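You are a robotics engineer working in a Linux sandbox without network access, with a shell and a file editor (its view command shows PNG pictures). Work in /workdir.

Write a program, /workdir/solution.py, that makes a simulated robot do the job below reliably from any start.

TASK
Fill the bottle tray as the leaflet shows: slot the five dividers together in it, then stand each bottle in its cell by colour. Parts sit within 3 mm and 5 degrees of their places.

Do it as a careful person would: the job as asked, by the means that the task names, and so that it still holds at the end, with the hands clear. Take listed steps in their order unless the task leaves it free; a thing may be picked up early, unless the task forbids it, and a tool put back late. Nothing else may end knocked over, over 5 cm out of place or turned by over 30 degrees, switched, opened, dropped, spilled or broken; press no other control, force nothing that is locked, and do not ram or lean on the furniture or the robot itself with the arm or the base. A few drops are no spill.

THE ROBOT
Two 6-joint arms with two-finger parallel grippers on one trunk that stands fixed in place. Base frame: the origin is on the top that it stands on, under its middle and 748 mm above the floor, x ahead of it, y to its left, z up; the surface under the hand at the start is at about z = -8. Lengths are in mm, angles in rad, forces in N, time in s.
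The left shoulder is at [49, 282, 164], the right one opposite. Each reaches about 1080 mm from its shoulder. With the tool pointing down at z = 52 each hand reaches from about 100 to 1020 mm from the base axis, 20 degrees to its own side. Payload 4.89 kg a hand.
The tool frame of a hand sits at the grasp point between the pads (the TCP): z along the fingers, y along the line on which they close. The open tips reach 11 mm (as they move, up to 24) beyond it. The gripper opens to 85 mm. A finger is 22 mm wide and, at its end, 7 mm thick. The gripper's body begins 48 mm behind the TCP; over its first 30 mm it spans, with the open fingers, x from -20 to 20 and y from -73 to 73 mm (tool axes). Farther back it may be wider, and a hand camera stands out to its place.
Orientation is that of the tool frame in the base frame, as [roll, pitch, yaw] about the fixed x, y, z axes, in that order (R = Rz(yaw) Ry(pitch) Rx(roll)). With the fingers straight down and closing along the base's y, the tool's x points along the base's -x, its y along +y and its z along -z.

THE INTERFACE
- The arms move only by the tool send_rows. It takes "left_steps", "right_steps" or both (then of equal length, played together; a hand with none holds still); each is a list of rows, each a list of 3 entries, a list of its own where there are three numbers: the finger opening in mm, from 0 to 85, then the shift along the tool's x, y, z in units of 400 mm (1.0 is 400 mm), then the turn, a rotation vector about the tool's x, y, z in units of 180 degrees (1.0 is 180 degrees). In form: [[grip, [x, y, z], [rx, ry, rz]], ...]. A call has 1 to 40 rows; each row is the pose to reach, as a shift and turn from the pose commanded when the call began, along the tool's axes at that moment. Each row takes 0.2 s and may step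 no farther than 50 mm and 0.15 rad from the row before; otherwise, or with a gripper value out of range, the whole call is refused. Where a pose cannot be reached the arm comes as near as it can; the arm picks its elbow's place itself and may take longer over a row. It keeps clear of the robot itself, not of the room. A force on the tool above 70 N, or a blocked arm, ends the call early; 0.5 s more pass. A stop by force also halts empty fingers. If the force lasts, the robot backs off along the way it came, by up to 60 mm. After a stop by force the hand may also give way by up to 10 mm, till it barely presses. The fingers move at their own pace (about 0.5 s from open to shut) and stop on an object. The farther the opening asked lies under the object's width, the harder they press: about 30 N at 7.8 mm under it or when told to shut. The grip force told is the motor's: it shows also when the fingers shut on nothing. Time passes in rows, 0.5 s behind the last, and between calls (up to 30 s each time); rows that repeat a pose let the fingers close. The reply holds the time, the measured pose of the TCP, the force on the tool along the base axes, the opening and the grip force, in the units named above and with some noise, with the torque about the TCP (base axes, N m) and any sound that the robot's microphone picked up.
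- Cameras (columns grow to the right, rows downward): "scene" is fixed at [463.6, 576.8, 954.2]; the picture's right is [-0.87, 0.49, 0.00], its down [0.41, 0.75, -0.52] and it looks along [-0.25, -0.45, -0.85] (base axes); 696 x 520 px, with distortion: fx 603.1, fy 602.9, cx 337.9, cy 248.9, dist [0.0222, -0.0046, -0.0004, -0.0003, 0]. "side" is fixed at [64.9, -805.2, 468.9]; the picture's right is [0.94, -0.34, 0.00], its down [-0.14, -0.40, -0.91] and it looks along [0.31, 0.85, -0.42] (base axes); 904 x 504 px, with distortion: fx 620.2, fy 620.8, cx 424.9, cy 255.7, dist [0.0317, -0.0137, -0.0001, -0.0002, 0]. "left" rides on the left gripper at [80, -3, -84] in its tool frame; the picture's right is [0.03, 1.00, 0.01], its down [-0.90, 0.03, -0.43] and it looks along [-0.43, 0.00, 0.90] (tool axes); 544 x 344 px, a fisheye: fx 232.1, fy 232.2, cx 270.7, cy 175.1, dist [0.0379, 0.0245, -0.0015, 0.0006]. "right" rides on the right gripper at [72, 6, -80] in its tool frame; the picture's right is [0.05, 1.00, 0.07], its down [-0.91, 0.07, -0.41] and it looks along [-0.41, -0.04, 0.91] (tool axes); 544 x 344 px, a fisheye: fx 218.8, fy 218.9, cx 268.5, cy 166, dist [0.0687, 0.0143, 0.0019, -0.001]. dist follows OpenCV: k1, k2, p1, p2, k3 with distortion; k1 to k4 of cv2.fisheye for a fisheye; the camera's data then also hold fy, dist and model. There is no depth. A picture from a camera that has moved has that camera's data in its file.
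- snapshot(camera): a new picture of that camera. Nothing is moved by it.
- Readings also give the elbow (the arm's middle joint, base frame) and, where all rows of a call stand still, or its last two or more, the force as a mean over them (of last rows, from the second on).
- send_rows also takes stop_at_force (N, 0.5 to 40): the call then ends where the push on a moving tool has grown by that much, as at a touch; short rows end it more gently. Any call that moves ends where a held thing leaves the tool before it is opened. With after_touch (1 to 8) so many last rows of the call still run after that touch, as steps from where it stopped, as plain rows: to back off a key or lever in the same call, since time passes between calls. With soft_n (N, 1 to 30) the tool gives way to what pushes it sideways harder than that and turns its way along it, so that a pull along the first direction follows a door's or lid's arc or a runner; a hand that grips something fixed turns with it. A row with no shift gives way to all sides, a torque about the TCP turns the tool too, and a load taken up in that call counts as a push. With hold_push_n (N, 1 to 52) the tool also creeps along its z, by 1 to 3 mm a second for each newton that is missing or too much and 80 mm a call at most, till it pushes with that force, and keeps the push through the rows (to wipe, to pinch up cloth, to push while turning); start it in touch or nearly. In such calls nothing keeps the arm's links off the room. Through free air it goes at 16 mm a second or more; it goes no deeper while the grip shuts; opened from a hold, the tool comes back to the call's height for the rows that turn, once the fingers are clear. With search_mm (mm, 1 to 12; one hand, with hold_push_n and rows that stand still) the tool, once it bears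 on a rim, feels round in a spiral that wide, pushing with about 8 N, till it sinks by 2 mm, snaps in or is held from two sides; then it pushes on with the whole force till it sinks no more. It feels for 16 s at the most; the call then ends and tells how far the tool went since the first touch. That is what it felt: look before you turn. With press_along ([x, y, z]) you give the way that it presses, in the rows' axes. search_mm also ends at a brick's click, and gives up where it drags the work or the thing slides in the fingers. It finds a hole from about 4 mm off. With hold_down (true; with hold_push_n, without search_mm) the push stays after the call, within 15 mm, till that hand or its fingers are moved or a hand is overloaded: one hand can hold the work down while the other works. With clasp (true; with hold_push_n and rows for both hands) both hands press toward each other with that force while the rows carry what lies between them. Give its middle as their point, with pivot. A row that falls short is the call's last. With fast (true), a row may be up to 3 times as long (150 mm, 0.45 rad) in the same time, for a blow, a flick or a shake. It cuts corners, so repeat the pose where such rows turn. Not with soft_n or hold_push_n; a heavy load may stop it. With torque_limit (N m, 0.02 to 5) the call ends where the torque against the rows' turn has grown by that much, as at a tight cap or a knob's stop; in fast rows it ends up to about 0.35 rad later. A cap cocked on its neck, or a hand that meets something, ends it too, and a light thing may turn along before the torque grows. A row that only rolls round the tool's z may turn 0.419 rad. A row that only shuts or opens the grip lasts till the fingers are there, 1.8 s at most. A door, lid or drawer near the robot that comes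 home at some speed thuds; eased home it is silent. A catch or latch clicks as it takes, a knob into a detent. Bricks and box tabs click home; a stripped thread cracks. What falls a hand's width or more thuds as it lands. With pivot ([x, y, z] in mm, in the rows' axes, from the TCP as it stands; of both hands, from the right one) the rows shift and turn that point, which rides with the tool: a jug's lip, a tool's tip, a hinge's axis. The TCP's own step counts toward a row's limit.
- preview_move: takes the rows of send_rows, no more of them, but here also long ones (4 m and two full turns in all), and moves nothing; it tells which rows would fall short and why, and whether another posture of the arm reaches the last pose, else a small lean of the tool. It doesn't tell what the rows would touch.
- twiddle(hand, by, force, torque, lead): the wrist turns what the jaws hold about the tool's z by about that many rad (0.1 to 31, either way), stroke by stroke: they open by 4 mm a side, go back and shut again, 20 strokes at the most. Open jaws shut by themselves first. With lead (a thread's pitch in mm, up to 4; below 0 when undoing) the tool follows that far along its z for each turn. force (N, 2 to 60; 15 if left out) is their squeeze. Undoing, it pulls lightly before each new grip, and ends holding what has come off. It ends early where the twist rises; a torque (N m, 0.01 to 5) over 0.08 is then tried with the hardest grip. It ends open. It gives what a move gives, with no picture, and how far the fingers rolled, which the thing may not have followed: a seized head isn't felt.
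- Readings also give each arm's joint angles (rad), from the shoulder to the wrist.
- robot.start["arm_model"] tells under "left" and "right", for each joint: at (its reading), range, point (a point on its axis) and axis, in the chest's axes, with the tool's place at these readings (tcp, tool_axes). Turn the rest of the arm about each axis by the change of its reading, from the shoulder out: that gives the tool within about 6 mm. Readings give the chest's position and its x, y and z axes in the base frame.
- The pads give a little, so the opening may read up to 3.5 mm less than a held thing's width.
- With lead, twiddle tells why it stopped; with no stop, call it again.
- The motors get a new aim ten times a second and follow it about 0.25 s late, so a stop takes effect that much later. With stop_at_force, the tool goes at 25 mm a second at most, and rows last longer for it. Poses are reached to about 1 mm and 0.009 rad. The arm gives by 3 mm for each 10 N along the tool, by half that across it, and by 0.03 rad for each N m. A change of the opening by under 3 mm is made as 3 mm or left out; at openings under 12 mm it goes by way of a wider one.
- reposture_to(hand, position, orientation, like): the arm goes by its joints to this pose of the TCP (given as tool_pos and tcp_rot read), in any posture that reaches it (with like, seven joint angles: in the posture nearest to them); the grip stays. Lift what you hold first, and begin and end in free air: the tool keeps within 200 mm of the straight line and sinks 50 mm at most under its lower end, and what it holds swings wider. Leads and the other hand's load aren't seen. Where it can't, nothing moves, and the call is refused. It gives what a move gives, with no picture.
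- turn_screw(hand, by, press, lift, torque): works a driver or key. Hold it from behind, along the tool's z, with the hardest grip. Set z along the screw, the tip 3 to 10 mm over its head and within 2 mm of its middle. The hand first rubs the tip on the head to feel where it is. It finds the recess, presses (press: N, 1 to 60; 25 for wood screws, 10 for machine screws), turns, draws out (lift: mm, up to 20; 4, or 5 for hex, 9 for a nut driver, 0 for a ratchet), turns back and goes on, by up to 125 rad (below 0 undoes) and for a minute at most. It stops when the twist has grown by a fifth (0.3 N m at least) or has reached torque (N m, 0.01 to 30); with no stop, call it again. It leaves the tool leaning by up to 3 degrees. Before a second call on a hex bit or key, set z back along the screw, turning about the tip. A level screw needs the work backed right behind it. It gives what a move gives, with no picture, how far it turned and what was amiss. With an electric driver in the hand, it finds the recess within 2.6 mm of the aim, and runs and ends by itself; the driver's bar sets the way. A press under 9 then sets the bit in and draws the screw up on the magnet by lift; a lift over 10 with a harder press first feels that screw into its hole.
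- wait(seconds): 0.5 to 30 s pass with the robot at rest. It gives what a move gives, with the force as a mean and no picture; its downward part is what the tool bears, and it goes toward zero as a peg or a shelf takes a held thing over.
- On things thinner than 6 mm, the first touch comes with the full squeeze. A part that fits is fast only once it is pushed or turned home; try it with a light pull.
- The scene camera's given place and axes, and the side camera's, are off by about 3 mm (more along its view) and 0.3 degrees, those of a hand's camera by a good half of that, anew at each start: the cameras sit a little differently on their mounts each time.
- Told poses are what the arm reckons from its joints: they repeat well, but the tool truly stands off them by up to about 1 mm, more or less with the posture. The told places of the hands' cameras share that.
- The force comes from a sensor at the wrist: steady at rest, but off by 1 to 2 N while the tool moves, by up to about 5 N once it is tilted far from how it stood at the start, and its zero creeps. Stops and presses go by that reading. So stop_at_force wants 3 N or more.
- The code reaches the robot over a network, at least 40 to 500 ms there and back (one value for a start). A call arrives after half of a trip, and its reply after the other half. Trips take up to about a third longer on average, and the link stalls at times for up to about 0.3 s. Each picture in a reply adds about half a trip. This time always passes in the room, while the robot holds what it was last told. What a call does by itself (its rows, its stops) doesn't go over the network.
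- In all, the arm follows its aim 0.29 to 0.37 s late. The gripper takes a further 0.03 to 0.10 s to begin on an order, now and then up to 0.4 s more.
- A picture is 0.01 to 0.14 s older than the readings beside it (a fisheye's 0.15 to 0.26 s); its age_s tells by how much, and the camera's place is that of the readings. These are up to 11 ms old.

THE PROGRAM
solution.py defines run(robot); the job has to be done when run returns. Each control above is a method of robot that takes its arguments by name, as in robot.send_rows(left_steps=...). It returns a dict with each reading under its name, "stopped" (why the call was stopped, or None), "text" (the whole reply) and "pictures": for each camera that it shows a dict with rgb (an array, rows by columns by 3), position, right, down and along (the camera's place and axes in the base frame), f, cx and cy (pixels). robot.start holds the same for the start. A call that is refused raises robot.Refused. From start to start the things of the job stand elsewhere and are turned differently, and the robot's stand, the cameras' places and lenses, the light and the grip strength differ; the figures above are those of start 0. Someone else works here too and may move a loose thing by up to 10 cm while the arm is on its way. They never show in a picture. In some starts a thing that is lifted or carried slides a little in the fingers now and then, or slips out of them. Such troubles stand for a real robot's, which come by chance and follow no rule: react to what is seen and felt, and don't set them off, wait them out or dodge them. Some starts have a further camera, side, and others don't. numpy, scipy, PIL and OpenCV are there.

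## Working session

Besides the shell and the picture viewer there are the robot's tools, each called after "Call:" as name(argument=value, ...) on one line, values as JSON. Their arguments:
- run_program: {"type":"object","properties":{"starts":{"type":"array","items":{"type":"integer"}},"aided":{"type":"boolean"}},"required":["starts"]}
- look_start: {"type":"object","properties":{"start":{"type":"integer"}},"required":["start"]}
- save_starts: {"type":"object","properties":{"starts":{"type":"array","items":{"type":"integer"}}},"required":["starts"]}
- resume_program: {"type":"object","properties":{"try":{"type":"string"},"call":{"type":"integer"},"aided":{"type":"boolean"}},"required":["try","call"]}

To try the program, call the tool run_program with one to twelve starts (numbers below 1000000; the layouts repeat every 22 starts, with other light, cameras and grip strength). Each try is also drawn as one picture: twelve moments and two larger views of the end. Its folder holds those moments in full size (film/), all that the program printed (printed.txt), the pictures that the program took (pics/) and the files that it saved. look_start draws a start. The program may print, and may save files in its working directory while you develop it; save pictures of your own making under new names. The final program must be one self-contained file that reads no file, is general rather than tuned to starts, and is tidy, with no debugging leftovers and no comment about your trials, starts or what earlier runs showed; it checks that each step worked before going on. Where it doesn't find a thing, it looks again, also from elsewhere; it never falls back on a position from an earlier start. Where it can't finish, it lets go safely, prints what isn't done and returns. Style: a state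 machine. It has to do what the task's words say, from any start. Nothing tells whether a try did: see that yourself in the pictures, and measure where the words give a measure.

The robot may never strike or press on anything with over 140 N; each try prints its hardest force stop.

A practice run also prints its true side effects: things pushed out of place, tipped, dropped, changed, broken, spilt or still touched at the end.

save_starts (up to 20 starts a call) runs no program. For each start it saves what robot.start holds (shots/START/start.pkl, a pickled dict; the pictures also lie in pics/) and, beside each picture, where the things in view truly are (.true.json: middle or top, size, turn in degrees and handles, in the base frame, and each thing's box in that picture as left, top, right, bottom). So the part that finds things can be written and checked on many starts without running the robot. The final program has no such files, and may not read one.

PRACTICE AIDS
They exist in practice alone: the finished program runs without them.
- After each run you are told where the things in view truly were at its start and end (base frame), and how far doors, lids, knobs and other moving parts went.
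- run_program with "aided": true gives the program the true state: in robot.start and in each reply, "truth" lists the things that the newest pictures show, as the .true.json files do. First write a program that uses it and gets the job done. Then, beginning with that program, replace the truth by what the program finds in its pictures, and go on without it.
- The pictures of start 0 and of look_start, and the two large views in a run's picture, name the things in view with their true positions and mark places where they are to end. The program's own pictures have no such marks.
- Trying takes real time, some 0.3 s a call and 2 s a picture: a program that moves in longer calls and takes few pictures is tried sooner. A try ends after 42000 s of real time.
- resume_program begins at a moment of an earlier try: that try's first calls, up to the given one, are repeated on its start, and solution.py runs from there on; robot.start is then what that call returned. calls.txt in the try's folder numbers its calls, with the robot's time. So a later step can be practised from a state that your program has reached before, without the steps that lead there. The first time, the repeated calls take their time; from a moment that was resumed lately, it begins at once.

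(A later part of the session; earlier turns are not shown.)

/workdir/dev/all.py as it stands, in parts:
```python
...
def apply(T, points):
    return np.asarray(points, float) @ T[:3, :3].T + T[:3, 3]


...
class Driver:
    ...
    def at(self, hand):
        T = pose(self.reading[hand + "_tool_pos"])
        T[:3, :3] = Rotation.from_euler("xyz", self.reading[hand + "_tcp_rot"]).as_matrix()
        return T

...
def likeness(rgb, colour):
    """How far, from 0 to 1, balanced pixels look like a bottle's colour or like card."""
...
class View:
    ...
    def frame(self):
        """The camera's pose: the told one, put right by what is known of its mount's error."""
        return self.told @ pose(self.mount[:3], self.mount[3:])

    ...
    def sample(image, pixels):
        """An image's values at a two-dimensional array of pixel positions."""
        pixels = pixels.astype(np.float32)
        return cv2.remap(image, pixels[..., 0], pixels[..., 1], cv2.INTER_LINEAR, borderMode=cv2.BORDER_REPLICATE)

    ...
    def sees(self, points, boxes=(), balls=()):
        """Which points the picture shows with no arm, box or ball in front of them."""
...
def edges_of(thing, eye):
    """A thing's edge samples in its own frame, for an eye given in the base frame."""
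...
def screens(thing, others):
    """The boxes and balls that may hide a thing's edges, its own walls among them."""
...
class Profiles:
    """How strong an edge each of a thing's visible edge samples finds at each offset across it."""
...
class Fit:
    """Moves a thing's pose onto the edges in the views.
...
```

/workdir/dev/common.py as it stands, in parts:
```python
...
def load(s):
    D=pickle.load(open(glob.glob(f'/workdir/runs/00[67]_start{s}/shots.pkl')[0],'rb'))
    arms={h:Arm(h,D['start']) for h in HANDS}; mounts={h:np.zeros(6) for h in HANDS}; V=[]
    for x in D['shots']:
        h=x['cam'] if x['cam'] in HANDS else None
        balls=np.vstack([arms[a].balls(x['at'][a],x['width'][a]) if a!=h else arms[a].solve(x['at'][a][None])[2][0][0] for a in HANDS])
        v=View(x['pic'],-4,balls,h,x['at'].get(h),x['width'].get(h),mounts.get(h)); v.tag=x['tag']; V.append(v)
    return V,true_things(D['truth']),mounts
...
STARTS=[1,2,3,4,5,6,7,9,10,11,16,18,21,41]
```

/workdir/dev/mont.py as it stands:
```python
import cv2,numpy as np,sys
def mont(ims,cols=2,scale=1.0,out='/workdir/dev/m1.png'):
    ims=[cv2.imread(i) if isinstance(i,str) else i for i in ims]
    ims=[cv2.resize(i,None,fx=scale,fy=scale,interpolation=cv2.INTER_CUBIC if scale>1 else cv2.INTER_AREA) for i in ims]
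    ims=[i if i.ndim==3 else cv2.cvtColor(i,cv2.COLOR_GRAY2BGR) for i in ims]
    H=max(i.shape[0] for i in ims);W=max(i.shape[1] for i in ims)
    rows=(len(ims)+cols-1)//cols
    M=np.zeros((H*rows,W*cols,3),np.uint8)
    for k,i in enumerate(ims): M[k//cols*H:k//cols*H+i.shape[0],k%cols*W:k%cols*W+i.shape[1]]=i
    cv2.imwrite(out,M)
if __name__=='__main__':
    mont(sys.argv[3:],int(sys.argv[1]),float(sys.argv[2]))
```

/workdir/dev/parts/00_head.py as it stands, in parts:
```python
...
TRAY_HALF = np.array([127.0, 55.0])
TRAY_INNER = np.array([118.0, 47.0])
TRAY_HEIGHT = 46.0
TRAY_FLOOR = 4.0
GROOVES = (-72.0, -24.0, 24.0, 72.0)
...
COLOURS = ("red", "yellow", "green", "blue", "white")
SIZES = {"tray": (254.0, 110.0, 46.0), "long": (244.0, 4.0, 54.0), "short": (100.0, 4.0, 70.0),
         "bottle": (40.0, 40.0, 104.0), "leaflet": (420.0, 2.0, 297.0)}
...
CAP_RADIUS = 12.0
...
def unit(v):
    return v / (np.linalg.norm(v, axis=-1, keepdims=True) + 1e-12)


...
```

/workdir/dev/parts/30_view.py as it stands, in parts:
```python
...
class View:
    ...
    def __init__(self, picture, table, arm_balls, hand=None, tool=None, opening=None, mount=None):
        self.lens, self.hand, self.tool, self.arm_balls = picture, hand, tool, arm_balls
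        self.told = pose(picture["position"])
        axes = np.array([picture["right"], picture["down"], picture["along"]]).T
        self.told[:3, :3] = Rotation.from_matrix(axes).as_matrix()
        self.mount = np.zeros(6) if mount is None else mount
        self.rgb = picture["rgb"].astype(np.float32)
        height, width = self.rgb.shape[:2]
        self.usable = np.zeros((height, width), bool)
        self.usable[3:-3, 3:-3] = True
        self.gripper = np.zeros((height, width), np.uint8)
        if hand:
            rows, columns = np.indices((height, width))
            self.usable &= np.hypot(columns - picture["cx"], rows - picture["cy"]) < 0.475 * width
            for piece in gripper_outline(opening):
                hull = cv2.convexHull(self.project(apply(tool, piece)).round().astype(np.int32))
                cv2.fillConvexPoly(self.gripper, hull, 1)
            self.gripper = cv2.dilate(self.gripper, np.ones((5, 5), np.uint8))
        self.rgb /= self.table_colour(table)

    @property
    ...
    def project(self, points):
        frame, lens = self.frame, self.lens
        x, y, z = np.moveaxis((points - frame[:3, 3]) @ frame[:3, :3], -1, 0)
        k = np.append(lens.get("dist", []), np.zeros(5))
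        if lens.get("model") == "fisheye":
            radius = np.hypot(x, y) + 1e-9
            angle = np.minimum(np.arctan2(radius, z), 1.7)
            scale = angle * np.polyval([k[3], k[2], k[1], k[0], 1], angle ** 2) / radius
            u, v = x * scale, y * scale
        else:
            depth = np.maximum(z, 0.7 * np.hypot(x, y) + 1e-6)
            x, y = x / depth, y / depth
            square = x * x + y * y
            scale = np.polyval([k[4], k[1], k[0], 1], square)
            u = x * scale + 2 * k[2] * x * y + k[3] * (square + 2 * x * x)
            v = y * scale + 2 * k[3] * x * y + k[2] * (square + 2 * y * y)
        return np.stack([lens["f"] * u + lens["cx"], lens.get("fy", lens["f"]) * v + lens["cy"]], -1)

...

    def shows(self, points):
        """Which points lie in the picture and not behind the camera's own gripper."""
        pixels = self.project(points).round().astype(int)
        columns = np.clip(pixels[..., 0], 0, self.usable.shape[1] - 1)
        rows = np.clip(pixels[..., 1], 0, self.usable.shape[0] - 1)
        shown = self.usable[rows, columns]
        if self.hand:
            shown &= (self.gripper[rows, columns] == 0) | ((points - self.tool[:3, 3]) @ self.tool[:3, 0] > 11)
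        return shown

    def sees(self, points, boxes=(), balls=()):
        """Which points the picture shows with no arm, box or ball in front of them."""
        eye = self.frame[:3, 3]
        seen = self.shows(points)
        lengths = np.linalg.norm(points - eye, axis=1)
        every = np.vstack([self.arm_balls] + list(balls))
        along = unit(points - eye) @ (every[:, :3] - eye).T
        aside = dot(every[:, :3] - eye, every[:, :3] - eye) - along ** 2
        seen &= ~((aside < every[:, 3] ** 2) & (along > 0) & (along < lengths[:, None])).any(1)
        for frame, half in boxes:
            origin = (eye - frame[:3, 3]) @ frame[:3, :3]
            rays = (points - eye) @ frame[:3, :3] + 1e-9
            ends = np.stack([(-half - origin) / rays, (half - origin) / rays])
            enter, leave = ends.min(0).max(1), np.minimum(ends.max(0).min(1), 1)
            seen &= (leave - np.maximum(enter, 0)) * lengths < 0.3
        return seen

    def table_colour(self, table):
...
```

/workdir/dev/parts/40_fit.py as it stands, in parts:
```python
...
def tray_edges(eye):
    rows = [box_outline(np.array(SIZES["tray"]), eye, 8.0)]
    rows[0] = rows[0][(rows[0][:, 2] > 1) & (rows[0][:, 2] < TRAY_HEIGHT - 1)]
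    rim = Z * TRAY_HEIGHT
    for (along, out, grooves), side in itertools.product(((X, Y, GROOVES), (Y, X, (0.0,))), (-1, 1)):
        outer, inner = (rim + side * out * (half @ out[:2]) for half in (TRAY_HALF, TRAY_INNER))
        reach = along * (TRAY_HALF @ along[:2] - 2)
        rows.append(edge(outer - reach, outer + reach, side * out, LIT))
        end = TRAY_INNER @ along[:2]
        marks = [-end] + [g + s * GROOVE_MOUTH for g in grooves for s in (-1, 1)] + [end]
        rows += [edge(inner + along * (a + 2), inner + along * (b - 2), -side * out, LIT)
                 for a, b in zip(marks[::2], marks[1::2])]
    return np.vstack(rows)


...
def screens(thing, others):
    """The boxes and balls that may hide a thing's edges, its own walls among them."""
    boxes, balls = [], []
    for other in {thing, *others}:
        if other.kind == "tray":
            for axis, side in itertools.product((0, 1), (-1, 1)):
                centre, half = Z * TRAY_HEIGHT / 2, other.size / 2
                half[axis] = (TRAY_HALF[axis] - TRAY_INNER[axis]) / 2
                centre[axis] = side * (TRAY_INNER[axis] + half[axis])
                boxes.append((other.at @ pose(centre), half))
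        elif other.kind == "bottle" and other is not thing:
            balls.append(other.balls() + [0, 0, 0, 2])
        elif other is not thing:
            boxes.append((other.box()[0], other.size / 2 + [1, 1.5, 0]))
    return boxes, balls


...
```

View /workdir/dev/m1.png

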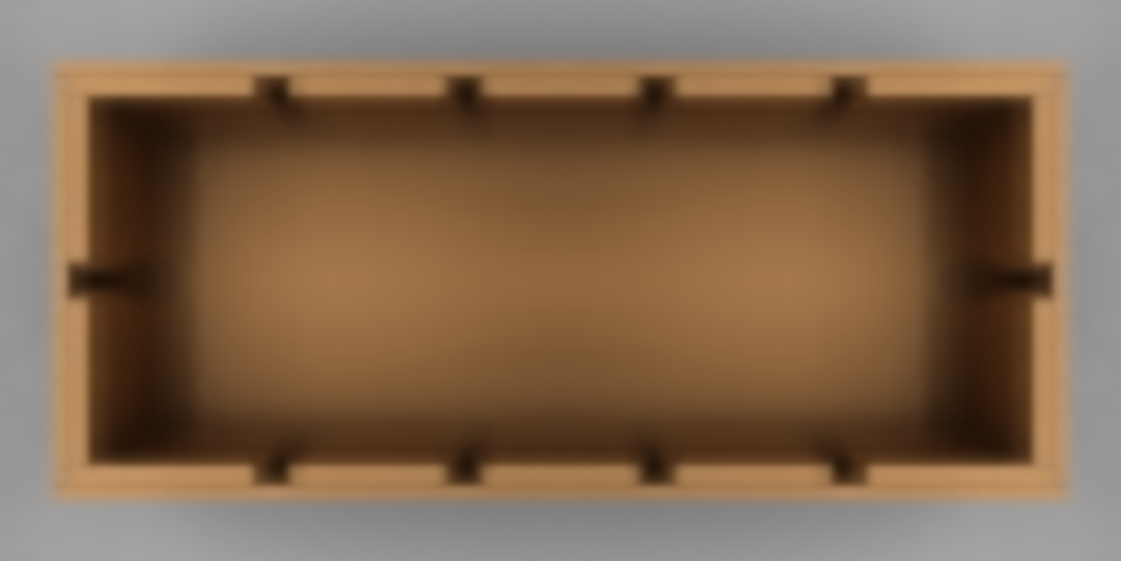

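```bash
cd /workdir/dev && sed -i 's/TRAY_INNER = np.array(\[118.0, 47.0\])/TRAY_INNER = np.array([118.0, 46.0])/' parts/00_head.py && python - <<'E'
import re
p='parts/30_view.py'; s=open(p).read()
s=s.replace('''        self.lens, self.hand, self.tool, self.arm_balls = picture, hand, tool, arm_balls
''','''        self.lens, self.hand, self.tool = picture, hand, tool
''')
s=s.replace('''        self.rgb /= self.table_colour(table)
''','''        self.usable &= self.covered_by(arm_balls) == 0
        self.rgb /= self.table_colour(table)
''')
s=s.replace('''    def shows(self, points):
        """Which points lie in the picture and not behind the camera's own gripper."""
        pixels = self.project(points).round().astype(int)
''','''    def covered_by(self, balls):
        mask = np.zeros(self.usable.shape, np.uint8)
        angles = np.linspace(0, 2 * np.pi, 17)[:, None]
        for *centre, radius in balls:
            ray = unit(centre - self.told[:3, 3])
            if ray @ self.told[:3, 2] > (0.0 if self.hand else 0.5):
                across = unit(np.cross(ray, self.told[:3, 0]))
                rim = centre + radius * (np.cos(angles) * across + np.sin(angles) * np.cross(ray, across))
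                cv2.fillPoly(mask, [self.project(rim).round().astype(np.int32)], 1)
        return mask

    def shows(self, points, pixels=None):
        """Which points lie in the picture and behind neither an arm nor the camera's own gripper."""
        pixels = (self.project(points) if pixels is None else pixels).round().astype(int)
''')
s=s.replace('''        every = np.vstack([self.arm_balls] + list(balls))
''','''        every = np.vstack([np.zeros((0, 4)), *balls])
''')
open(p,'w').write(s)
E
python t_tray.py 2>&1 | cut -c1-200
```

```text
1 [-1.94  0.54 -1.83] 0.83 | [-0.08 -0.4  -0.33] -0.07 0.98 [-0.48  1.22  0.72 -2.32 -1.03  1.15] [ 1.33  2.53  3.79 -3.27 -0.02 -4.  ] 0.3s
   single 0.46 l[ 0.4 -0.1]1.00 s[ 1.5 -0.1]0.76 s[-0.4 -0.2]0.93 s[-0.3 -0.5]0.92 s[ 0.5 -0.5]0.82 w[-0.9  0.1]0.84 r[-0.2 -0.4]0.78 y[-0.4 -0.7]0.69
2 [-2.24 -2.66 -3.54] 0.85 | [-0.35 -0.52 -2.94] 0.48 0.98 [ 1.3  -0.18  3.07 -2.26  1.11  1.05] [ 0.66  1.24 -0.43 -2.34 -0.06  2.13] 0.3s
   single 0.62 l[-0.1 -1.2]0.97 s[-0.  -1.2]0.80 s[-0.5 -1.3]0.94 s[-0.1 -1.6]0.94 s[-0.4 -1.7]0.79 w[-0.2  0.1]0.83 y[0.4 0.1]0.71 g[1.5 0.2]0.61
3 [-2.51 -2.01 -2.53] 0.75 | [-0.32 -0.02 -0.94] -0.14 0.97 [-0.94  1.59  0.95 -0.75  5.27  1.68] [-2.33  1.4   2.1  -6.41 -0.42 -1.68] 0.3s
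   single 0.22 l[-0.3  0.5]1.00 s[0.7 1.9]0.78 s[2.2 3.1]0.90 s[-0.4  0.4]0.91 s[-0.2  0.6]0.80 r[-0.  -0.2]0.63 y[-0.  -0.3]0.76 y[-0.2 -0.2]0.66
4 [ 1.08 -0.85 -3.5 ] 0.83 | [ 0.52  1.11 -2.  ] 0.18 0.97 [ 1.49  0.04 -1.78 -1.48  0.75  1.58] [ 1.09 -1.27  0.96  0.36  5.05  1.25] 0.3s
   single 0.40 l[ 0.1 -0.1]1.00 s[1.4 0.7]0.82 s[ 2.9 -0.8]0.91 s[-0.6  0.5]0.90 s[ 0.6 -0.3]0.81 w[0.1 0. ]0.73 r[-0.1  0.1]0.70 r[1.7 1. ]0.67
5 [-1.29 -1.11 -5.67] 0.68 | [ 0.44  0.35 -2.78] 0.18 0.99 [ 1.41 -0.19 -1.47  0.75 -2.8  -0.41] [-2.57  0.58  3.78 -6.3   3.34  0.43] 0.3s
   single 0.19 l[0.4 0.9]0.99 s[2.8 1.4]0.64 s[-0.1  1.1]0.97 s[-0.1  0.7]0.90 s[0.1 0.3]0.82 w[-0.3 -0.6]0.81 y[ 1.  -0.1]0.80 y[-0.2 -0.2]0.72
6 [ 0.34 -1.2  -1.  ] 0.68 | [ 1.16 -0.14  1.28] 0.40 0.93 [ 1.5   2.29  4.46 -5.81 -2.44 -2.19] [-1.62  1.13 -1.64 -0.6   6.28  2.04] 0.3s
   single 1.70 l[0.7 0.9]0.99 s[0.8 1.5]0.84 s[0.8 1. ]0.93 s[0.7 1.5]0.94 s[0.4 0.4]0.82 r[ 0.9 -0.1]0.67 r[2.4 0.6]0.74 y[ 2.8 -0.4]0.66
7 [ 0.04  0.01 -4.98] 0.83 | [ 0.07  0.39 -3.66] 0.42 0.97 [ 2.27 -0.5  -0.03 -0.72  3.08 -2.22] [ 0.52 -1.55  0.87 -1.77  3.54 -0.09] 0.3s
   single 0.48 l[-0.5  1. ]0.99 s[1.1 1.6]0.74 s[0.  0.6]0.95 s[-0.4  0.5]0.88 s[0.1 1. ]0.72 w[ 0.9 -0.1]0.78 y[-0.4  0.6]0.64 g[1.8 0. ]0.53
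9 [ 2.11 -0.55 -4.9 ] 0.98 | [ 0.27  0.51 -3.93] -0.03 0.99 [-0.25 -0.07 -0.13 -2.63  4.76 -1.2 ] [0. 0. 0. 0. 0. 0.] 0.2s
   single 0.18
10 [-3.28 -2.26  1.15] 0.62 | [-0.13 -0.03 -1.25] 0.04 0.99 [ 1.51  1.3   3.37 -2.33  0.58  2.72] [-0.13 -0.57 -0.42 -1.77  2.42 -2.56] 0.3s
   single 0.36 l[-0.2  0.5]0.99 s[1.8 0.5]0.77 s[0.  0.8]0.94 s[0.2 0.6]0.90 s[ 0.8 -0.1]0.78 w[0.3 0.2]0.78 r[0.3 0.6]0.70 r[-0.4  0.3]0.66
11 [-0.82 -1.46 -3.89] 0.9 | [ 0.24 -0.16 -2.87] -0.04 0.98 [-0.95 -0.74  1.69 -3.93  1.26  2.36] [-0.28  0.63 -0.13 -3.6   1.68 -0.45] 0.3s
   single 0.35 l[0.6 0.3]0.97 s[-1.3 -0.1]0.88 s[-0.3 -0.4]0.96 s[-0.1 -0.6]0.96 s[2.2 1.1]0.78 w[-0.3 -0.5]0.81 r[-0.7 -0.3]0.72 y[-0.2  0.4]0.69
16 [-0.64 -0.62 -3.69] 0.89 | [-0.71  0.26 -2.62] 0.14 0.98 [-0.95  0.16 -2.95  0.22  2.25  3.51] [-0.6   0.72  5.55 -2.24  2.51 -2.03] 0.3s
   single 0.86 l[-0.3  0. ]0.99 s[-0.4 -0.4]0.85 s[-0.3 -0.3]0.94 s[-0.4 -0.8]0.92 s[1.8 0.2]0.77 w[-0.3 -0.3]0.81 r[ 0.6 -0.5]0.78 r[1.2 0. ]0.67
18 [ 0.03 -0.18 -4.01] 0.92 | [ 0.58 -0.26 -4.39] -0.40 0.99 [ 0.61  0.37  0.44 -1.24  1.72  1.96] [ 0.29 -0.7  -1.75 -1.37  0.36 -3.35] 0.3s
   single 0.51 l[0.4 0. ]0.98 s[-0.   0.5]0.89 s[-0.2  0.4]0.92 s[-0.3  0.2]0.91 s[0.6 0. ]0.75 w[-0.3  0.4]0.77 r[-0.1  0.2]0.78 y[0.7 0.5]0.79
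21 [-2.78 -0.72 -3.43] 0.71 | [ 0.09  0.11 -1.58] -0.17 0.98 [-1.29  1.57  2.13 -0.67  3.76 -0.02] [ 0.62  3.73  2.01  0.44  4.8  -1.24] 0.3s
   single 0.19 l[ 1. -0.]1.00 s[0.1 0. ]0.85 s[ 0.4 -0. ]0.85 s[-0.2 -0.8]0.92 s[ 1.3 -1. ]0.83 w[0.2 0.7]0.79 y[ 0.6 -0.1]0.71 y[0.2 0.2]0.81
41 [-1.36 -1.76 -4.77] 0.75 | [ 0.53  0.06 -2.46] 0.48 0.99 [ 1.3   0.    3.27 -0.91  0.26 -1.45] [-1.63 -0.04  0.64 -7.56  6.57 -2.74] 0.3s
   single 0.34 l[-0.7 -0.5]1.00 s[-0.5  0.2]0.86 s[-0.3 -0.3]0.99 s[-0.4  0.3]0.96 s[0.1 0.1]0.87 w[-0.   0.4]0.85 r[ 0.  -0.5]0.76 r[0.8 0.2]0.76
```

```bash
cd /workdir/dev && python - <<'E'
p='parts/30_view.py'; s=open(p).read()
s=s.replace('''lens.get("fy", lens["f"]) * v + lens["cy"]], -1)''','''lens.get("fy", lens["f"]) * v + lens["cy"]], -1) - 0.5''')
open(p,'w').write(s)
E
cat > t_z.py <<'E'
from common import *
R=[]
for s in STARTS:
    V,T,m=load(s); tray=[t for t in T if t.kind=='tray'][0]; true=tray.at.copy(); r=[]
    for tags,mm in ((('tray',),0),(('survey',),0),(('tray',),1),(('tray','survey'),1)):
        for k in m.values(): k[:]=0
        tray.at=true.copy()
        f=Fit(tray,[v for v in V if v.tag in tags and v.hand],T,(2,2,3,0,0,0.01),mounts=m if mm else None)
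        r+=list((tray.at-true)[:3,3])
    r+=list(m['left']*[1,1,1,1e3,1e3,1e3])+list(m['right']*[1,1,1,1e3,1e3,1e3])
    R.append(r); print(s,np.round(r,1))
print(np.mean(R,0).round(1));print(np.std(R,0).round(1))
E
python t_z.py
```

```text
1 [-0.2 -0.5 -2.2 -0.6  0.7 -1.9 -0.1 -0.4  0.7 -0.1 -0.4  0.1 -0.6  1.3  0.4 -0.2 -2.8  0.9  1.3  2.6  3.4 -1.5 -2.2 -4.8]
2 [-0.7 -0.8 -3.1 -1.5 -1.9 -2.4 -0.3 -0.5 -2.1 -0.3 -0.5 -2.3  1.2  0.   2.5 -0.3 -0.7  0.8  0.6  1.4 -0.9 -0.3 -2.1  1.6]
3 [-1.1  0.1 -2.4 -1.3 -0.6 -0.8 -0.3 -0.  -0.4 -0.3 -0.  -0.5 -1.   1.7  0.5  1.3  3.4  1.7 -2.3  1.6  1.7 -4.4 -2.5 -2.2]
4 [ 1.4  1.2 -2.8  1.5 -0.1 -2.4  0.6  1.1 -1.4  0.5  1.1 -1.4  1.5  0.3 -2.3  0.6 -1.2  1.2  1.1 -1.1  0.4  2.3  3.   0.7]
5 [ 0.3  0.7 -3.1 -2.7  0.6 -2.5  0.5  0.3 -1.6  0.4  0.3 -1.8  1.3  0.2 -2.3  2.8 -4.8 -0.4 -2.5  0.9  2.9 -4.1  1.2  0.1]
6 [ 1.2  0.  -1.   1.  -0.2 -0.4  1.3 -0.1  1.7  1.3  0.   1.4  2.1  1.9  4.3 -5.1 -5.2 -2.6 -1.7  1.1 -1.8  1.1  4.2  1.9]
7 [ 0.5 -0.3 -1.2  1.   0.2 -2.2  0.1  0.4 -3.   0.1  0.4 -2.8  2.2 -0.2 -0.8  1.1  1.3 -1.9  0.5 -1.2  0.1  0.2  1.5 -0.5]
9 [ 0.2  0.5 -4.   1.4  0.4 -4.2  0.2  0.5 -2.7  0.3  0.5 -2.5 -0.4  0.4 -1.5 -0.5  2.7 -1.2  0.   0.   0.   0.   0.   0. ]
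10 [-0.3 -0.5 -0.8 -2.   1.1 -0.7 -0.1 -0.1 -1.3 -0.1 -0.  -1.4  1.5  1.2  3.5 -0.2 -1.5  2.4 -0.1 -0.6 -0.2  0.4  0.4 -3.1]
11 [-0.2 -0.4 -3.5 -0.3 -0.4 -3.1  0.2 -0.1 -1.8  0.3 -0.2 -2.1 -1.  -0.4  1.1 -1.8 -0.6  2.2 -0.2  0.9 -0.7 -1.7 -0.4 -0.9]
16 [-0.2 -0.3 -2.9 -0.3  0.1 -2.6 -0.7  0.3 -1.7 -0.7  0.3 -1.9 -1.   0.4 -3.5  2.4  0.5  3.2 -0.6  1.   4.9 -0.5  0.5 -2.7]
18 [ 0.8 -0.1 -4.3  0.6 -0.2 -2.5  0.6 -0.3 -3.7  0.6 -0.3 -3.7  0.6  0.6 -0.1  0.6 -0.2  1.8  0.3 -0.4 -2.3  0.6 -1.7 -3.8]
21 [-0.5  0.6 -5.1 -1.3  0.  -2.5  0.1  0.1 -1.8  0.1  0.1 -1.  -1.4  1.8  1.6  1.3  1.8 -0.   0.6  4.   1.5  2.5  2.6 -1.7]
41 [ 0.3 -1.  -2.  -0.2 -0.9 -4.1  0.5  0.  -1.   0.5  0.1 -1.7  1.3  0.4  2.6  1.2 -1.6 -1.7 -1.7  0.3 -0.  -5.7  4.6 -3.4]
[ 0.1 -0.1 -2.7 -0.3 -0.1 -2.3  0.2  0.1 -1.4  0.2  0.1 -1.5  0.4  0.7  0.4  0.2 -0.6  0.5 -0.3  0.7  0.6 -0.8  0.6 -1.4]
[0.7 0.6 1.2 1.3 0.7 1.1 0.5 0.4 1.4 0.5 0.4 1.2 1.2 0.7 2.2 1.9 2.4 1.7 1.2 1.4 2.  2.4 2.3 2. ]
```

```bash
cd /workdir/dev && python - <<'E'
p='parts/40_fit.py'; s=open(p).read()
s=s.replace('''    rim = Z * TRAY_HEIGHT
''','')
s=s.replace('''        outer, inner = (rim + side * out * (half @ out[:2]) for half in (TRAY_HALF, TRAY_INNER))
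''','''        outer = Z * TRAY_HEIGHT + side * out * (TRAY_HALF @ out[:2])
        inner = Z * LINING_HEIGHT + side * out * (TRAY_INNER @ out[:2])
''')
s=s.replace('''                centre, half = Z * TRAY_HEIGHT / 2, other.size / 2
''','''                centre, half = Z * LINING_HEIGHT / 2, np.append(TRAY_HALF, LINING_HEIGHT / 2)
''')
open(p,'w').write(s)
p='parts/00_head.py'; s=open(p).read()
s=s.replace('[118.0, 46.0]','[119.0, 47.0]').replace('TRAY_FLOOR = 4.0','LINING_HEIGHT = 44.0\nTRAY_FLOOR = 4.0')
open(p,'w').write(s)
E
for h in 45.0 42.0 43.0 44.0; do sed -i "s/LINING_HEIGHT = .*/LINING_HEIGHT = $h/" parts/00_head.py; echo $h; python t_z.py | tail -2; done
```

```text
45.0
[ 0.2 -0.  -3.1 -0.4 -0.  -2.8  0.1  0.1 -1.9  0.1  0.1 -1.8  0.2  0.8  0.2  0.6 -0.1  0.5 -0.2  0.7  0.4 -0.9 -0.  -1.6]
[0.8 0.7 1.2 1.2 0.7 1.1 0.4 0.4 1.3 0.5 0.4 1.2 1.1 0.8 2.3 1.6 2.3 1.7 1.3 1.4 1.9 2.5 2.3 2. ]
42.0
[ 0.4  0.  -1.8 -0.3 -0.1 -1.5  0.1  0.1 -1.   0.1  0.1 -1.2  0.2  0.3  0.1 -0.4  0.3  0.7 -0.2  0.5  0.4 -1.1  0.2 -1.7]
[0.6 0.7 1.3 1.2 0.8 1.1 0.4 0.4 1.3 0.5 0.5 1.1 1.2 0.9 2.3 1.5 2.3 1.6 1.2 1.4 2.1 2.9 2.2 1.8]
43.0
[ 0.2 -0.  -2.2 -0.3 -0.1 -1.9  0.1  0.1 -1.3  0.1  0.1 -1.4  0.2  0.6  0.3  0.2  0.1  0.7 -0.2  0.6  0.5 -0.9  0.  -1.7]
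[0.8 0.8 1.2 1.2 0.8 1.2 0.4 0.4 1.2 0.5 0.4 1.2 1.2 0.9 2.2 1.4 2.3 1.6 1.3 1.4 2.1 2.7 2.3 1.8]
44.0
[ 0.4 -0.3 -2.6 -0.4 -0.1 -2.3  0.1  0.1 -1.6  0.1  0.1 -1.6  0.3  0.7  0.3  0.6 -0.1  0.5 -0.2  0.7  0.5 -0.8  0.  -1.6]
[0.7 1.1 1.4 1.2 0.7 1.2 0.4 0.4 1.3 0.5 0.4 1.2 1.1 0.8 2.3 1.5 2.3 1.7 1.3 1.4 2.  2.5 2.3 1.9]
```

```bash
cd /workdir/dev && cat > t_dim2.py <<'E'
from common import *
# regress edge residuals on outward shift and height, with a per-view xy shift, at true z
A=[];B=[]
for s in STARTS:
    V,T,m=load(s); tray=[t for t in T if t.kind=='tray'][0]; true=tray.at.copy()
    vs=[v for v in V if v.tag in('tray','survey','rack') and v.hand]
    f=Fit(tray,vs,T,(2,2,0,0,0,0.01),mounts=m)
    for v in vs:
        rows=edges_of(tray,v.frame[:3,3]); rows=rows[v.sees(apply(tray.at,rows[:,:3]),*screens(tray,T))]
        p=Profiles(tray,v,T,2.5)
        if not p.count: continue
        k=p.strength.argmax(1); ok=(k>0)&(k<p.strength.shape[1]-1)&(p.strength.max(1)>0.05)
        for i in np.nonzero(ok)[0]:
            l,mm,r=p.strength[i,k[i]-1:k[i]+2]; off=(k[i]+(r-l)/(2*(2*mm-l-r)))*0.5-2.5
            if rows[i,9]!=1: continue
            inner=rows[i,2]<45.5; ax=int(abs(rows[i,7])>0.5)
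            a=np.zeros(6); a[inner*2+ax]=p.by_thing[i,ax]*np.sign(rows[i,ax]); a[4+inner]=p.by_thing[i,2]
            A.append(a);B.append(off)
A=np.array(A);B=np.array(B)
w=np.ones(len(B))
for _ in range(5):
    x=np.linalg.lstsq(A*w[:,None],B*w,rcond=None)[0]; w=1/(1+((A@x-B)/0.6)**2)
print(x+[127,55,119,47,46,LINING_HEIGHT],np.std(A@x-B))
E
python t_dim2.py
```

```text
[127.1   54.99 117.95  45.91  46.04  46.07] 0.48545592675079796
```

```bash
cd /workdir/dev && sed -i '/^LINING_HEIGHT/d; s/\[119.0, 47.0\]/[118.0, 46.0]/' parts/00_head.py && sed -i 's/LINING_HEIGHT/TRAY_HEIGHT/g' parts/40_fit.py && cat > parts/50_find.py <<'E'


# ---------------------------------------------------------------------------- finding things

class Level:
    """What the views agree on in a level plane: which way edges run, and the colours there."""

    STEP = 2.0

    def __init__(self, views, area, height, colours):
        (x0, y0), (x1, y1) = area
        xs, ys = np.meshgrid(np.arange(x0, x1, self.STEP), np.arange(y0, y1, self.STEP))
        self.points = np.stack([xs, ys, np.full(xs.shape, height)], -1)
        self.edges = np.zeros(xs.shape, np.complex64)
        self.looks = {colour: np.zeros(xs.shape, np.float32) for colour in colours}
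        total = np.full(xs.shape, 0.05, np.float32)
        for view in views:
            pixels = view.project(self.points)
            rays = self.points - view.frame[:3, 3]
            distance = np.linalg.norm(rays, axis=-1)
            shown = cv2.erode(view.shows(self.points, pixels).astype(np.uint8), np.ones((3, 3), np.uint8))
            weight = shown * np.minimum(self.STEP * view.lens["f"] / distance, 1.5) * np.maximum(-rays[..., 2] / distance, 0)
            image = cv2.GaussianBlur(view.sample(view.rgb, pixels), (0, 0), 0.6)
            slope = cv2.Scharr(image, -1, 1, 0) + 1j * cv2.Scharr(image, -1, 0, 1)
            doubled = ((slope / 32) ** 2).sum(-1) / (image.max(-1) + 0.3) ** 2
            self.edges += weight * doubled / (np.abs(doubled) + 0.03 ** 2)
            for colour in colours:
                self.looks[colour] += weight * likeness(image, colour)
            total += weight
        self.edges /= total
        for colour in colours:
            self.looks[colour] /= total

    def offsets(self, reach):
        """A template's offsets from its middle, as complex numbers."""
        steps = np.arange(-int(reach / self.STEP) - 1, int(reach / self.STEP) + 2) * self.STEP
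        return steps + 1j * steps[:, None]

    def edge_match(self, weights, normals):
        """How well edges with these normals show under the template, at every spot."""
        kernel = weights * normals ** 2 / np.maximum(weights, 0).sum()
        return sum(cv2.filter2D(np.ascontiguousarray(part(self.edges)), -1, part(kernel), borderType=cv2.BORDER_CONSTANT)
                   for part in (np.real, np.imag))

    def colour_match(self, weights, colour):
        return cv2.filter2D(self.looks[colour], -1, weights / weights.sum(), borderType=cv2.BORDER_CONSTANT)

    def caps(self, colour):
        at = self.offsets(CAP_RADIUS + 4)
        rim = self.edge_match(np.exp(-0.5 * ((np.abs(at) - CAP_RADIUS) / 1.2) ** 2), at / (np.abs(at) + 1e-9))
        return rim * self.colour_match(np.abs(at) < CAP_RADIUS - 3, colour)

    def tray_rims(self, yaw):
        heading = np.exp(1j * yaw)
        at = self.offsets(np.hypot(*TRAY_HALF) + 4) / heading
        beyond = np.stack([np.abs(at.real), np.abs(at.imag)], -1) - (TRAY_HALF + TRAY_INNER) / 2
        off = np.abs(beyond.max(-1))
        ends = beyond[..., 0] > beyond[..., 1]
        rim = self.edge_match(np.exp(-0.5 * ((off - 4.5) / 1.5) ** 2) * (1 + ends), heading * np.where(ends, 1, 1j))
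        return rim * self.colour_match(off < 3, "card")

    def divider_tops(self, yaw, length):
        heading = np.exp(1j * yaw)
        at = self.offsets(length / 2 + 22) / heading
        strip = np.exp(-0.5 * (at.imag / 2.0) ** 2)
        within, past = np.abs(at.real) < length / 2, np.abs(np.abs(at.real) - length / 2 - 12) < 9
        return self.edge_match(strip * (within * 1.0 - past), heading * 1j) * self.colour_match(strip * within, "card")

    def peaks(self, scores, least, apart, most):
        """The best spots in a stack of score maps: each one's point and the index of its map."""
        best = np.max(scores, axis=0)
        rows, columns = np.nonzero((best == ndimage.maximum_filter(best, int(apart / self.STEP) | 1)) & (best > least))
        order = np.argsort(-best[rows, columns])[:most]
        return [(self.points[r, c], np.argmax([score[r, c] for score in scores]), best[r, c])
                for r, c in zip(rows[order], columns[order])]
E
cat > t_find.py <<'E'
from common import *
ims=[]
for s in STARTS:
    V,T,m=load(s); tray=[t for t in T if t.kind=='tray'][0]; table=tray.at[2,3]-1.5
    vs=[v for v in V if v.tag=='survey']; t0=time.time()
    area=((-60,-640),(760,640)) if s!=9 else ((-60,500),(760,1600))
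    def near(p,kind,col=None): return min(np.linalg.norm((t.top-p)[:2]) for t in T if t.kind==kind and t.colour==col)
    L=Level(vs,area,-4+46,['card']); yaws=np.radians(np.arange(0,180,3))
    out='%d tray '%s+' '.join('%.2f(%d)'%(sc,near(p,'tray')) for p,k,sc in L.peaks([L.tray_rims(y) for y in yaws],0.05,60,3))
    for kind in('long','short'):
        L=Level(vs,area,table+8+SIZES[kind][2],['card'])
        out+=' | %s '%kind+' '.join('%.2f(%d)'%(sc,near(p,kind)) for p,k,sc in L.peaks([L.divider_tops(y,SIZES[kind][0]) for y in yaws],0.05,40,3 if kind=='long' else 6))
        if s==2: ims.append((np.abs(L.edges)*255).astype(np.uint8))
    L=Level(vs,area,table+104,COLOURS); out+='\n     '
    if s==2: ims.append((np.abs(L.edges)*255).astype(np.uint8))
    for c in COLOURS: out+=' | %s '%c+' '.join('%.2f(%d)'%(sc,near(p,'bottle',c)) for p,k,sc in L.peaks([L.caps(c)],0.03,40,3))
    print(out,'%.1fs'%(time.time()-t0))
mont(ims,3,1.5)
E
python t_find.py
```

```text
1 tray 0.61(1) 0.10(116) 0.09(148) | long 0.41(336) 0.39(2) 0.32(265) | short 0.78(3) 0.64(3) 0.64(2) 0.63(3) 0.42(258) 0.38(193)
      | red 0.52(3) 0.45(2) 0.17(392) | yellow 0.24(2) 0.09(98) 0.09(26) | green 0.25(4) 0.14(21) 0.09(491) | blue 0.43(1) 0.10(4) 0.04(138) | white 0.70(4) 0.62(2) 0.29(577) 6.6s
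2 tray 0.65(2) 0.09(100) 0.09(104) | long 0.46(4) 0.37(271) 0.37(304) | short 0.81(4) 0.79(3) 0.76(4) 0.73(5) 0.56(341) 0.55(362)
      | red 0.83(1) 0.77(2) 0.14(391) | yellow 0.72(1) 0.23(1) 0.13(167) | green 0.60(2) 0.42(1) 0.10(508) | blue 0.75(2) 0.37(2) 0.08(95) | white 0.88(2) 0.86(2) 0.28(282) 6.4s
3 tray 0.58(1) 0.11(97) 0.10(101) | long 0.50(2) 0.40(216) 0.31(285) | short 0.78(4) 0.77(2) 0.77(3) 0.75(1) 0.53(248) 0.48(265)
      | red 0.67(1) 0.51(3) 0.06(291) | yellow 0.50(2) 0.46(2) 0.08(566) | green 0.46(3) 0.44(3) 0.09(454) | blue 0.62(2) 0.41(2) 0.06(334) | white 0.78(2) 0.77(2) 0.37(659) 6.3s
4 tray 0.63(2) 0.19(100) 0.10(186) | long 0.46(5) 0.39(199) 0.36(271) | short 0.78(5) 0.73(2) 0.72(4) 0.70(3) 0.49(204) 0.46(186)
      | red 0.50(2) 0.46(2) 0.09(378) | yellow 0.32(1) 0.11(21) 0.07(194) | green 0.52(2) 0.40(2) 0.07(270) | blue 0.27(1) 0.19(1) 0.08(41) | white 0.74(1) 0.73(2) 0.29(484) 6.2s
5 tray 0.57(1) 0.11(466) 0.09(104) | long 0.55(268) 0.49(742) 0.48(2) | short 0.81(2) 0.80(3) 0.75(1) 0.68(2) 0.53(803) 0.50(355)
      | red 0.65(2) 0.65(2) 0.08(385) | yellow 0.48(4) 0.37(3) 0.09(501) | green 0.49(1) 0.49(3) 0.06(36) | blue 0.70(1) 0.54(1) 0.16(54) | white 0.74(2) 0.65(1) 0.32(391) 6.4s
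6 tray 0.60(2) 0.11(102) 0.10(105) | long 0.59(260) 0.51(259) 0.35(1) | short 0.65(3) 0.64(1) 0.54(2) 0.49(213) 0.47(165) 0.42(393)
      | red 0.53(0) 0.38(0) 0.07(337) | yellow 0.37(1) 0.14(0) 0.07(214) | green 0.19(0) 0.17(2) 0.06(374) | blue 0.66(1) 0.36(1) 0.07(41) | white 0.86(1) 0.31(837) 0.29(716) 6.2s
7 tray 0.50(2) 0.08(108) 0.07(374) | long 0.58(2) 0.43(300) 0.27(363) | short 0.77(3) 0.76(4) 0.74(3) 0.74(1) 0.48(283) 0.48(348)
      | red 0.60(1) 0.57(0) 0.09(165) | yellow 0.51(1) 0.21(2) 0.05(30) | green 0.57(1) 0.28(1) 0.06(130) | blue 0.56(0) 0.43(2) 0.07(57) | white 0.85(1) 0.81(1) 0.31(350) 6.3s
9 tray 0.64(2) 0.11(250) 0.11(158) | long 0.58(281) 0.41(8) 0.37(335) | short 0.84(2) 0.75(1) 0.73(1) 0.67(365) 0.67(3) 0.65(343)
      | red 0.56(1) 0.56(1) 0.13(527) | yellow 0.58(0) 0.44(1) 0.12(318) | green 0.62(2) 0.43(0) 0.13(481) | blue 0.58(1) 0.47(2) 0.24(26) | white 0.80(1) 0.64(2) 0.35(531) 5.0s
10 tray 0.62(2) 0.10(244) 0.09(109) | long 0.64(297) 0.63(4) 0.51(297) | short 0.84(4) 0.80(2) 0.79(3) 0.79(3) 0.55(185) 0.49(243)
      | red 0.60(1) 0.52(1) 0.09(345) | yellow 0.39(1) 0.29(2) 0.12(365) | green 0.50(1) 0.26(0) 0.07(463) | blue 0.70(1) 0.49(2) 0.06(103) | white 0.83(0) 0.78(1) 0.38(820) 6.5s
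11 tray 0.43(0) 0.08(100) 0.07(96) | long 0.40(3) 0.35(224) 0.31(265) | short 0.74(2) 0.69(3) 0.69(5) 0.61(1) 0.44(170) 0.44(199)
      | red 0.67(1) 0.60(1) 0.08(229) | yellow 0.11(566) 0.08(456) 0.08(8) | green 0.65(2) 0.64(2) 0.09(319) | blue 0.67(2) 0.50(2) 0.06(308) | white 0.90(1) 0.86(0) 0.27(606) 6.6s
16 tray 0.61(1) 0.16(102) 0.11(102) | long 0.54(1) 0.33(244) 0.32(173) | short 0.84(3) 0.79(2) 0.74(2) 0.73(4) 0.56(230) 0.49(330)
      | red 0.58(1) 0.51(2) 0.09(36) | yellow 0.35(1) 0.35(1) 0.07(121) | green 0.25(2) 0.16(2) 0.06(34) | blue 0.40(1) 0.37(2) 0.14(30) | white 0.71(2) 0.70(0) 0.29(757) 6.4s
18 tray 0.66(1) 0.12(101) 0.11(104) | long 0.58(259) 0.48(277) 0.45(7) | short 0.75(3) 0.72(2) 0.69(6) 0.68(2) 0.52(358) 0.47(234)
      | red 0.75(2) 0.72(2) 0.08(436) | yellow 0.71(2) 0.17(2) 0.05(883) | green 0.51(1) 0.41(1) 0.07(252) | blue 0.72(1) 0.29(2) 0.06(39) | white 0.86(1) 0.82(4) 0.34(398) 6.3s
21 tray 0.58(1) 0.09(101) 0.08(232) | long 0.51(293) 0.47(1) 0.36(270) | short 0.80(2) 0.76(2) 0.76(3) 0.76(3) 0.44(255) 0.42(432)
      | red 0.64(2) 0.37(2) 0.17(37) | yellow 0.29(1) 0.19(0) 0.08(446) | green 0.56(2) 0.37(2) 0.07(197) | blue 0.48(2) 0.24(1) 0.12(49) | white 0.81(3) 0.76(2) 0.28(618) 6.3s
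41 tray 0.68(1) 0.11(245) 0.09(241) | long 0.74(291) 0.66(3) 0.59(269) | short 0.91(2) 0.76(3) 0.75(2) 0.74(2) 0.62(267) 0.61(190)
      | red 0.70(1) 0.65(2) 0.12(487) | yellow 0.41(0) 0.19(1) 0.11(39) | green 0.28(1) 0.23(1) 0.07(396) | blue 0.57(2) 0.34(2) 0.05(380) | white 0.80(2) 0.79(2) 0.25(457) 6.4s
```

```bash
cd /workdir/dev && cat > t_col.py <<'E'
from common import *
C={}
for s in STARTS:
    V,T,m=load(s)
    for v in V:
        for t in T:
            if t.kind=='bottle' and not (s in(6,7) and t.at[0,3]<250): pts=t.top+np.array([[0,0,0],[4,0,0],[0,4,0],[-4,0,0],[0,-4,0]])
            elif t.kind=='tray': pts=apply(t.at,[(0,50.5,46),(0,-50.5,46),(48,50.5,46),(-48,-50.5,46)])
            else: continue
            if not v.sees(pts,*screens(t,T)).all(): continue
            c=v.sample(v.rgb,v.project(pts)[None])[0].mean(0)
            h=cv2.cvtColor(c[None,None],cv2.COLOR_RGB2HSV)[0,0]; h[0]=(h[0]+40)%360-40
            C.setdefault(t.colour,[]).append(h)
for c,a in C.items():
    a=np.array(a); print(c,len(a)); print(np.percentile(a,[0,1,5,50,95,99,100],axis=0).T)
E
python t_col.py
```

```text
None 172
[[25.19 25.57 26.46 30.23 34.18 35.16 35.8 ]
 [ 0.23  0.34  0.4   0.48  0.6   0.65  0.67]
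 [ 0.61  0.67  0.79  1.11  1.45  1.53  1.59]]
red 226
[[-7.29 -7.16 -5.85  0.73 11.04 11.71 34.57]
 [ 0.13  0.28  0.5   0.69  0.81  0.88  0.91]
 [ 0.41  0.47  0.67  1.25  1.64  1.81  2.2 ]]
yellow 224
[[38.41 39.01 40.3  45.07 52.25 54.12 59.19]
 [ 0.38  0.47  0.56  0.74  0.89  0.95  0.99]
 [ 0.53  0.7   1.    1.63  2.03  2.17  2.19]]
green 202
[[113.37 115.38 118.78 128.88 137.22 138.95 139.49]
 [  0.23   0.24   0.28   0.45   0.56   0.65   0.69]
 [  0.25   0.34   0.63   1.     1.33   1.41   1.43]]
blue 191
[[209.64 210.82 211.72 216.33 220.63 221.23 221.44]
 [  0.27   0.36   0.44   0.66   0.77   0.8    0.83]
 [  0.56   0.68   0.92   1.27   1.58   1.65   1.67]]
white 225
[[-39.88 -36.42  -8.15  42.58 242.89 305.63 314.67]
 [  0.     0.     0.01   0.03   0.05   0.07   0.08]
 [  0.61   0.9    1.15   1.68   2.04   2.22   2.27]]
```

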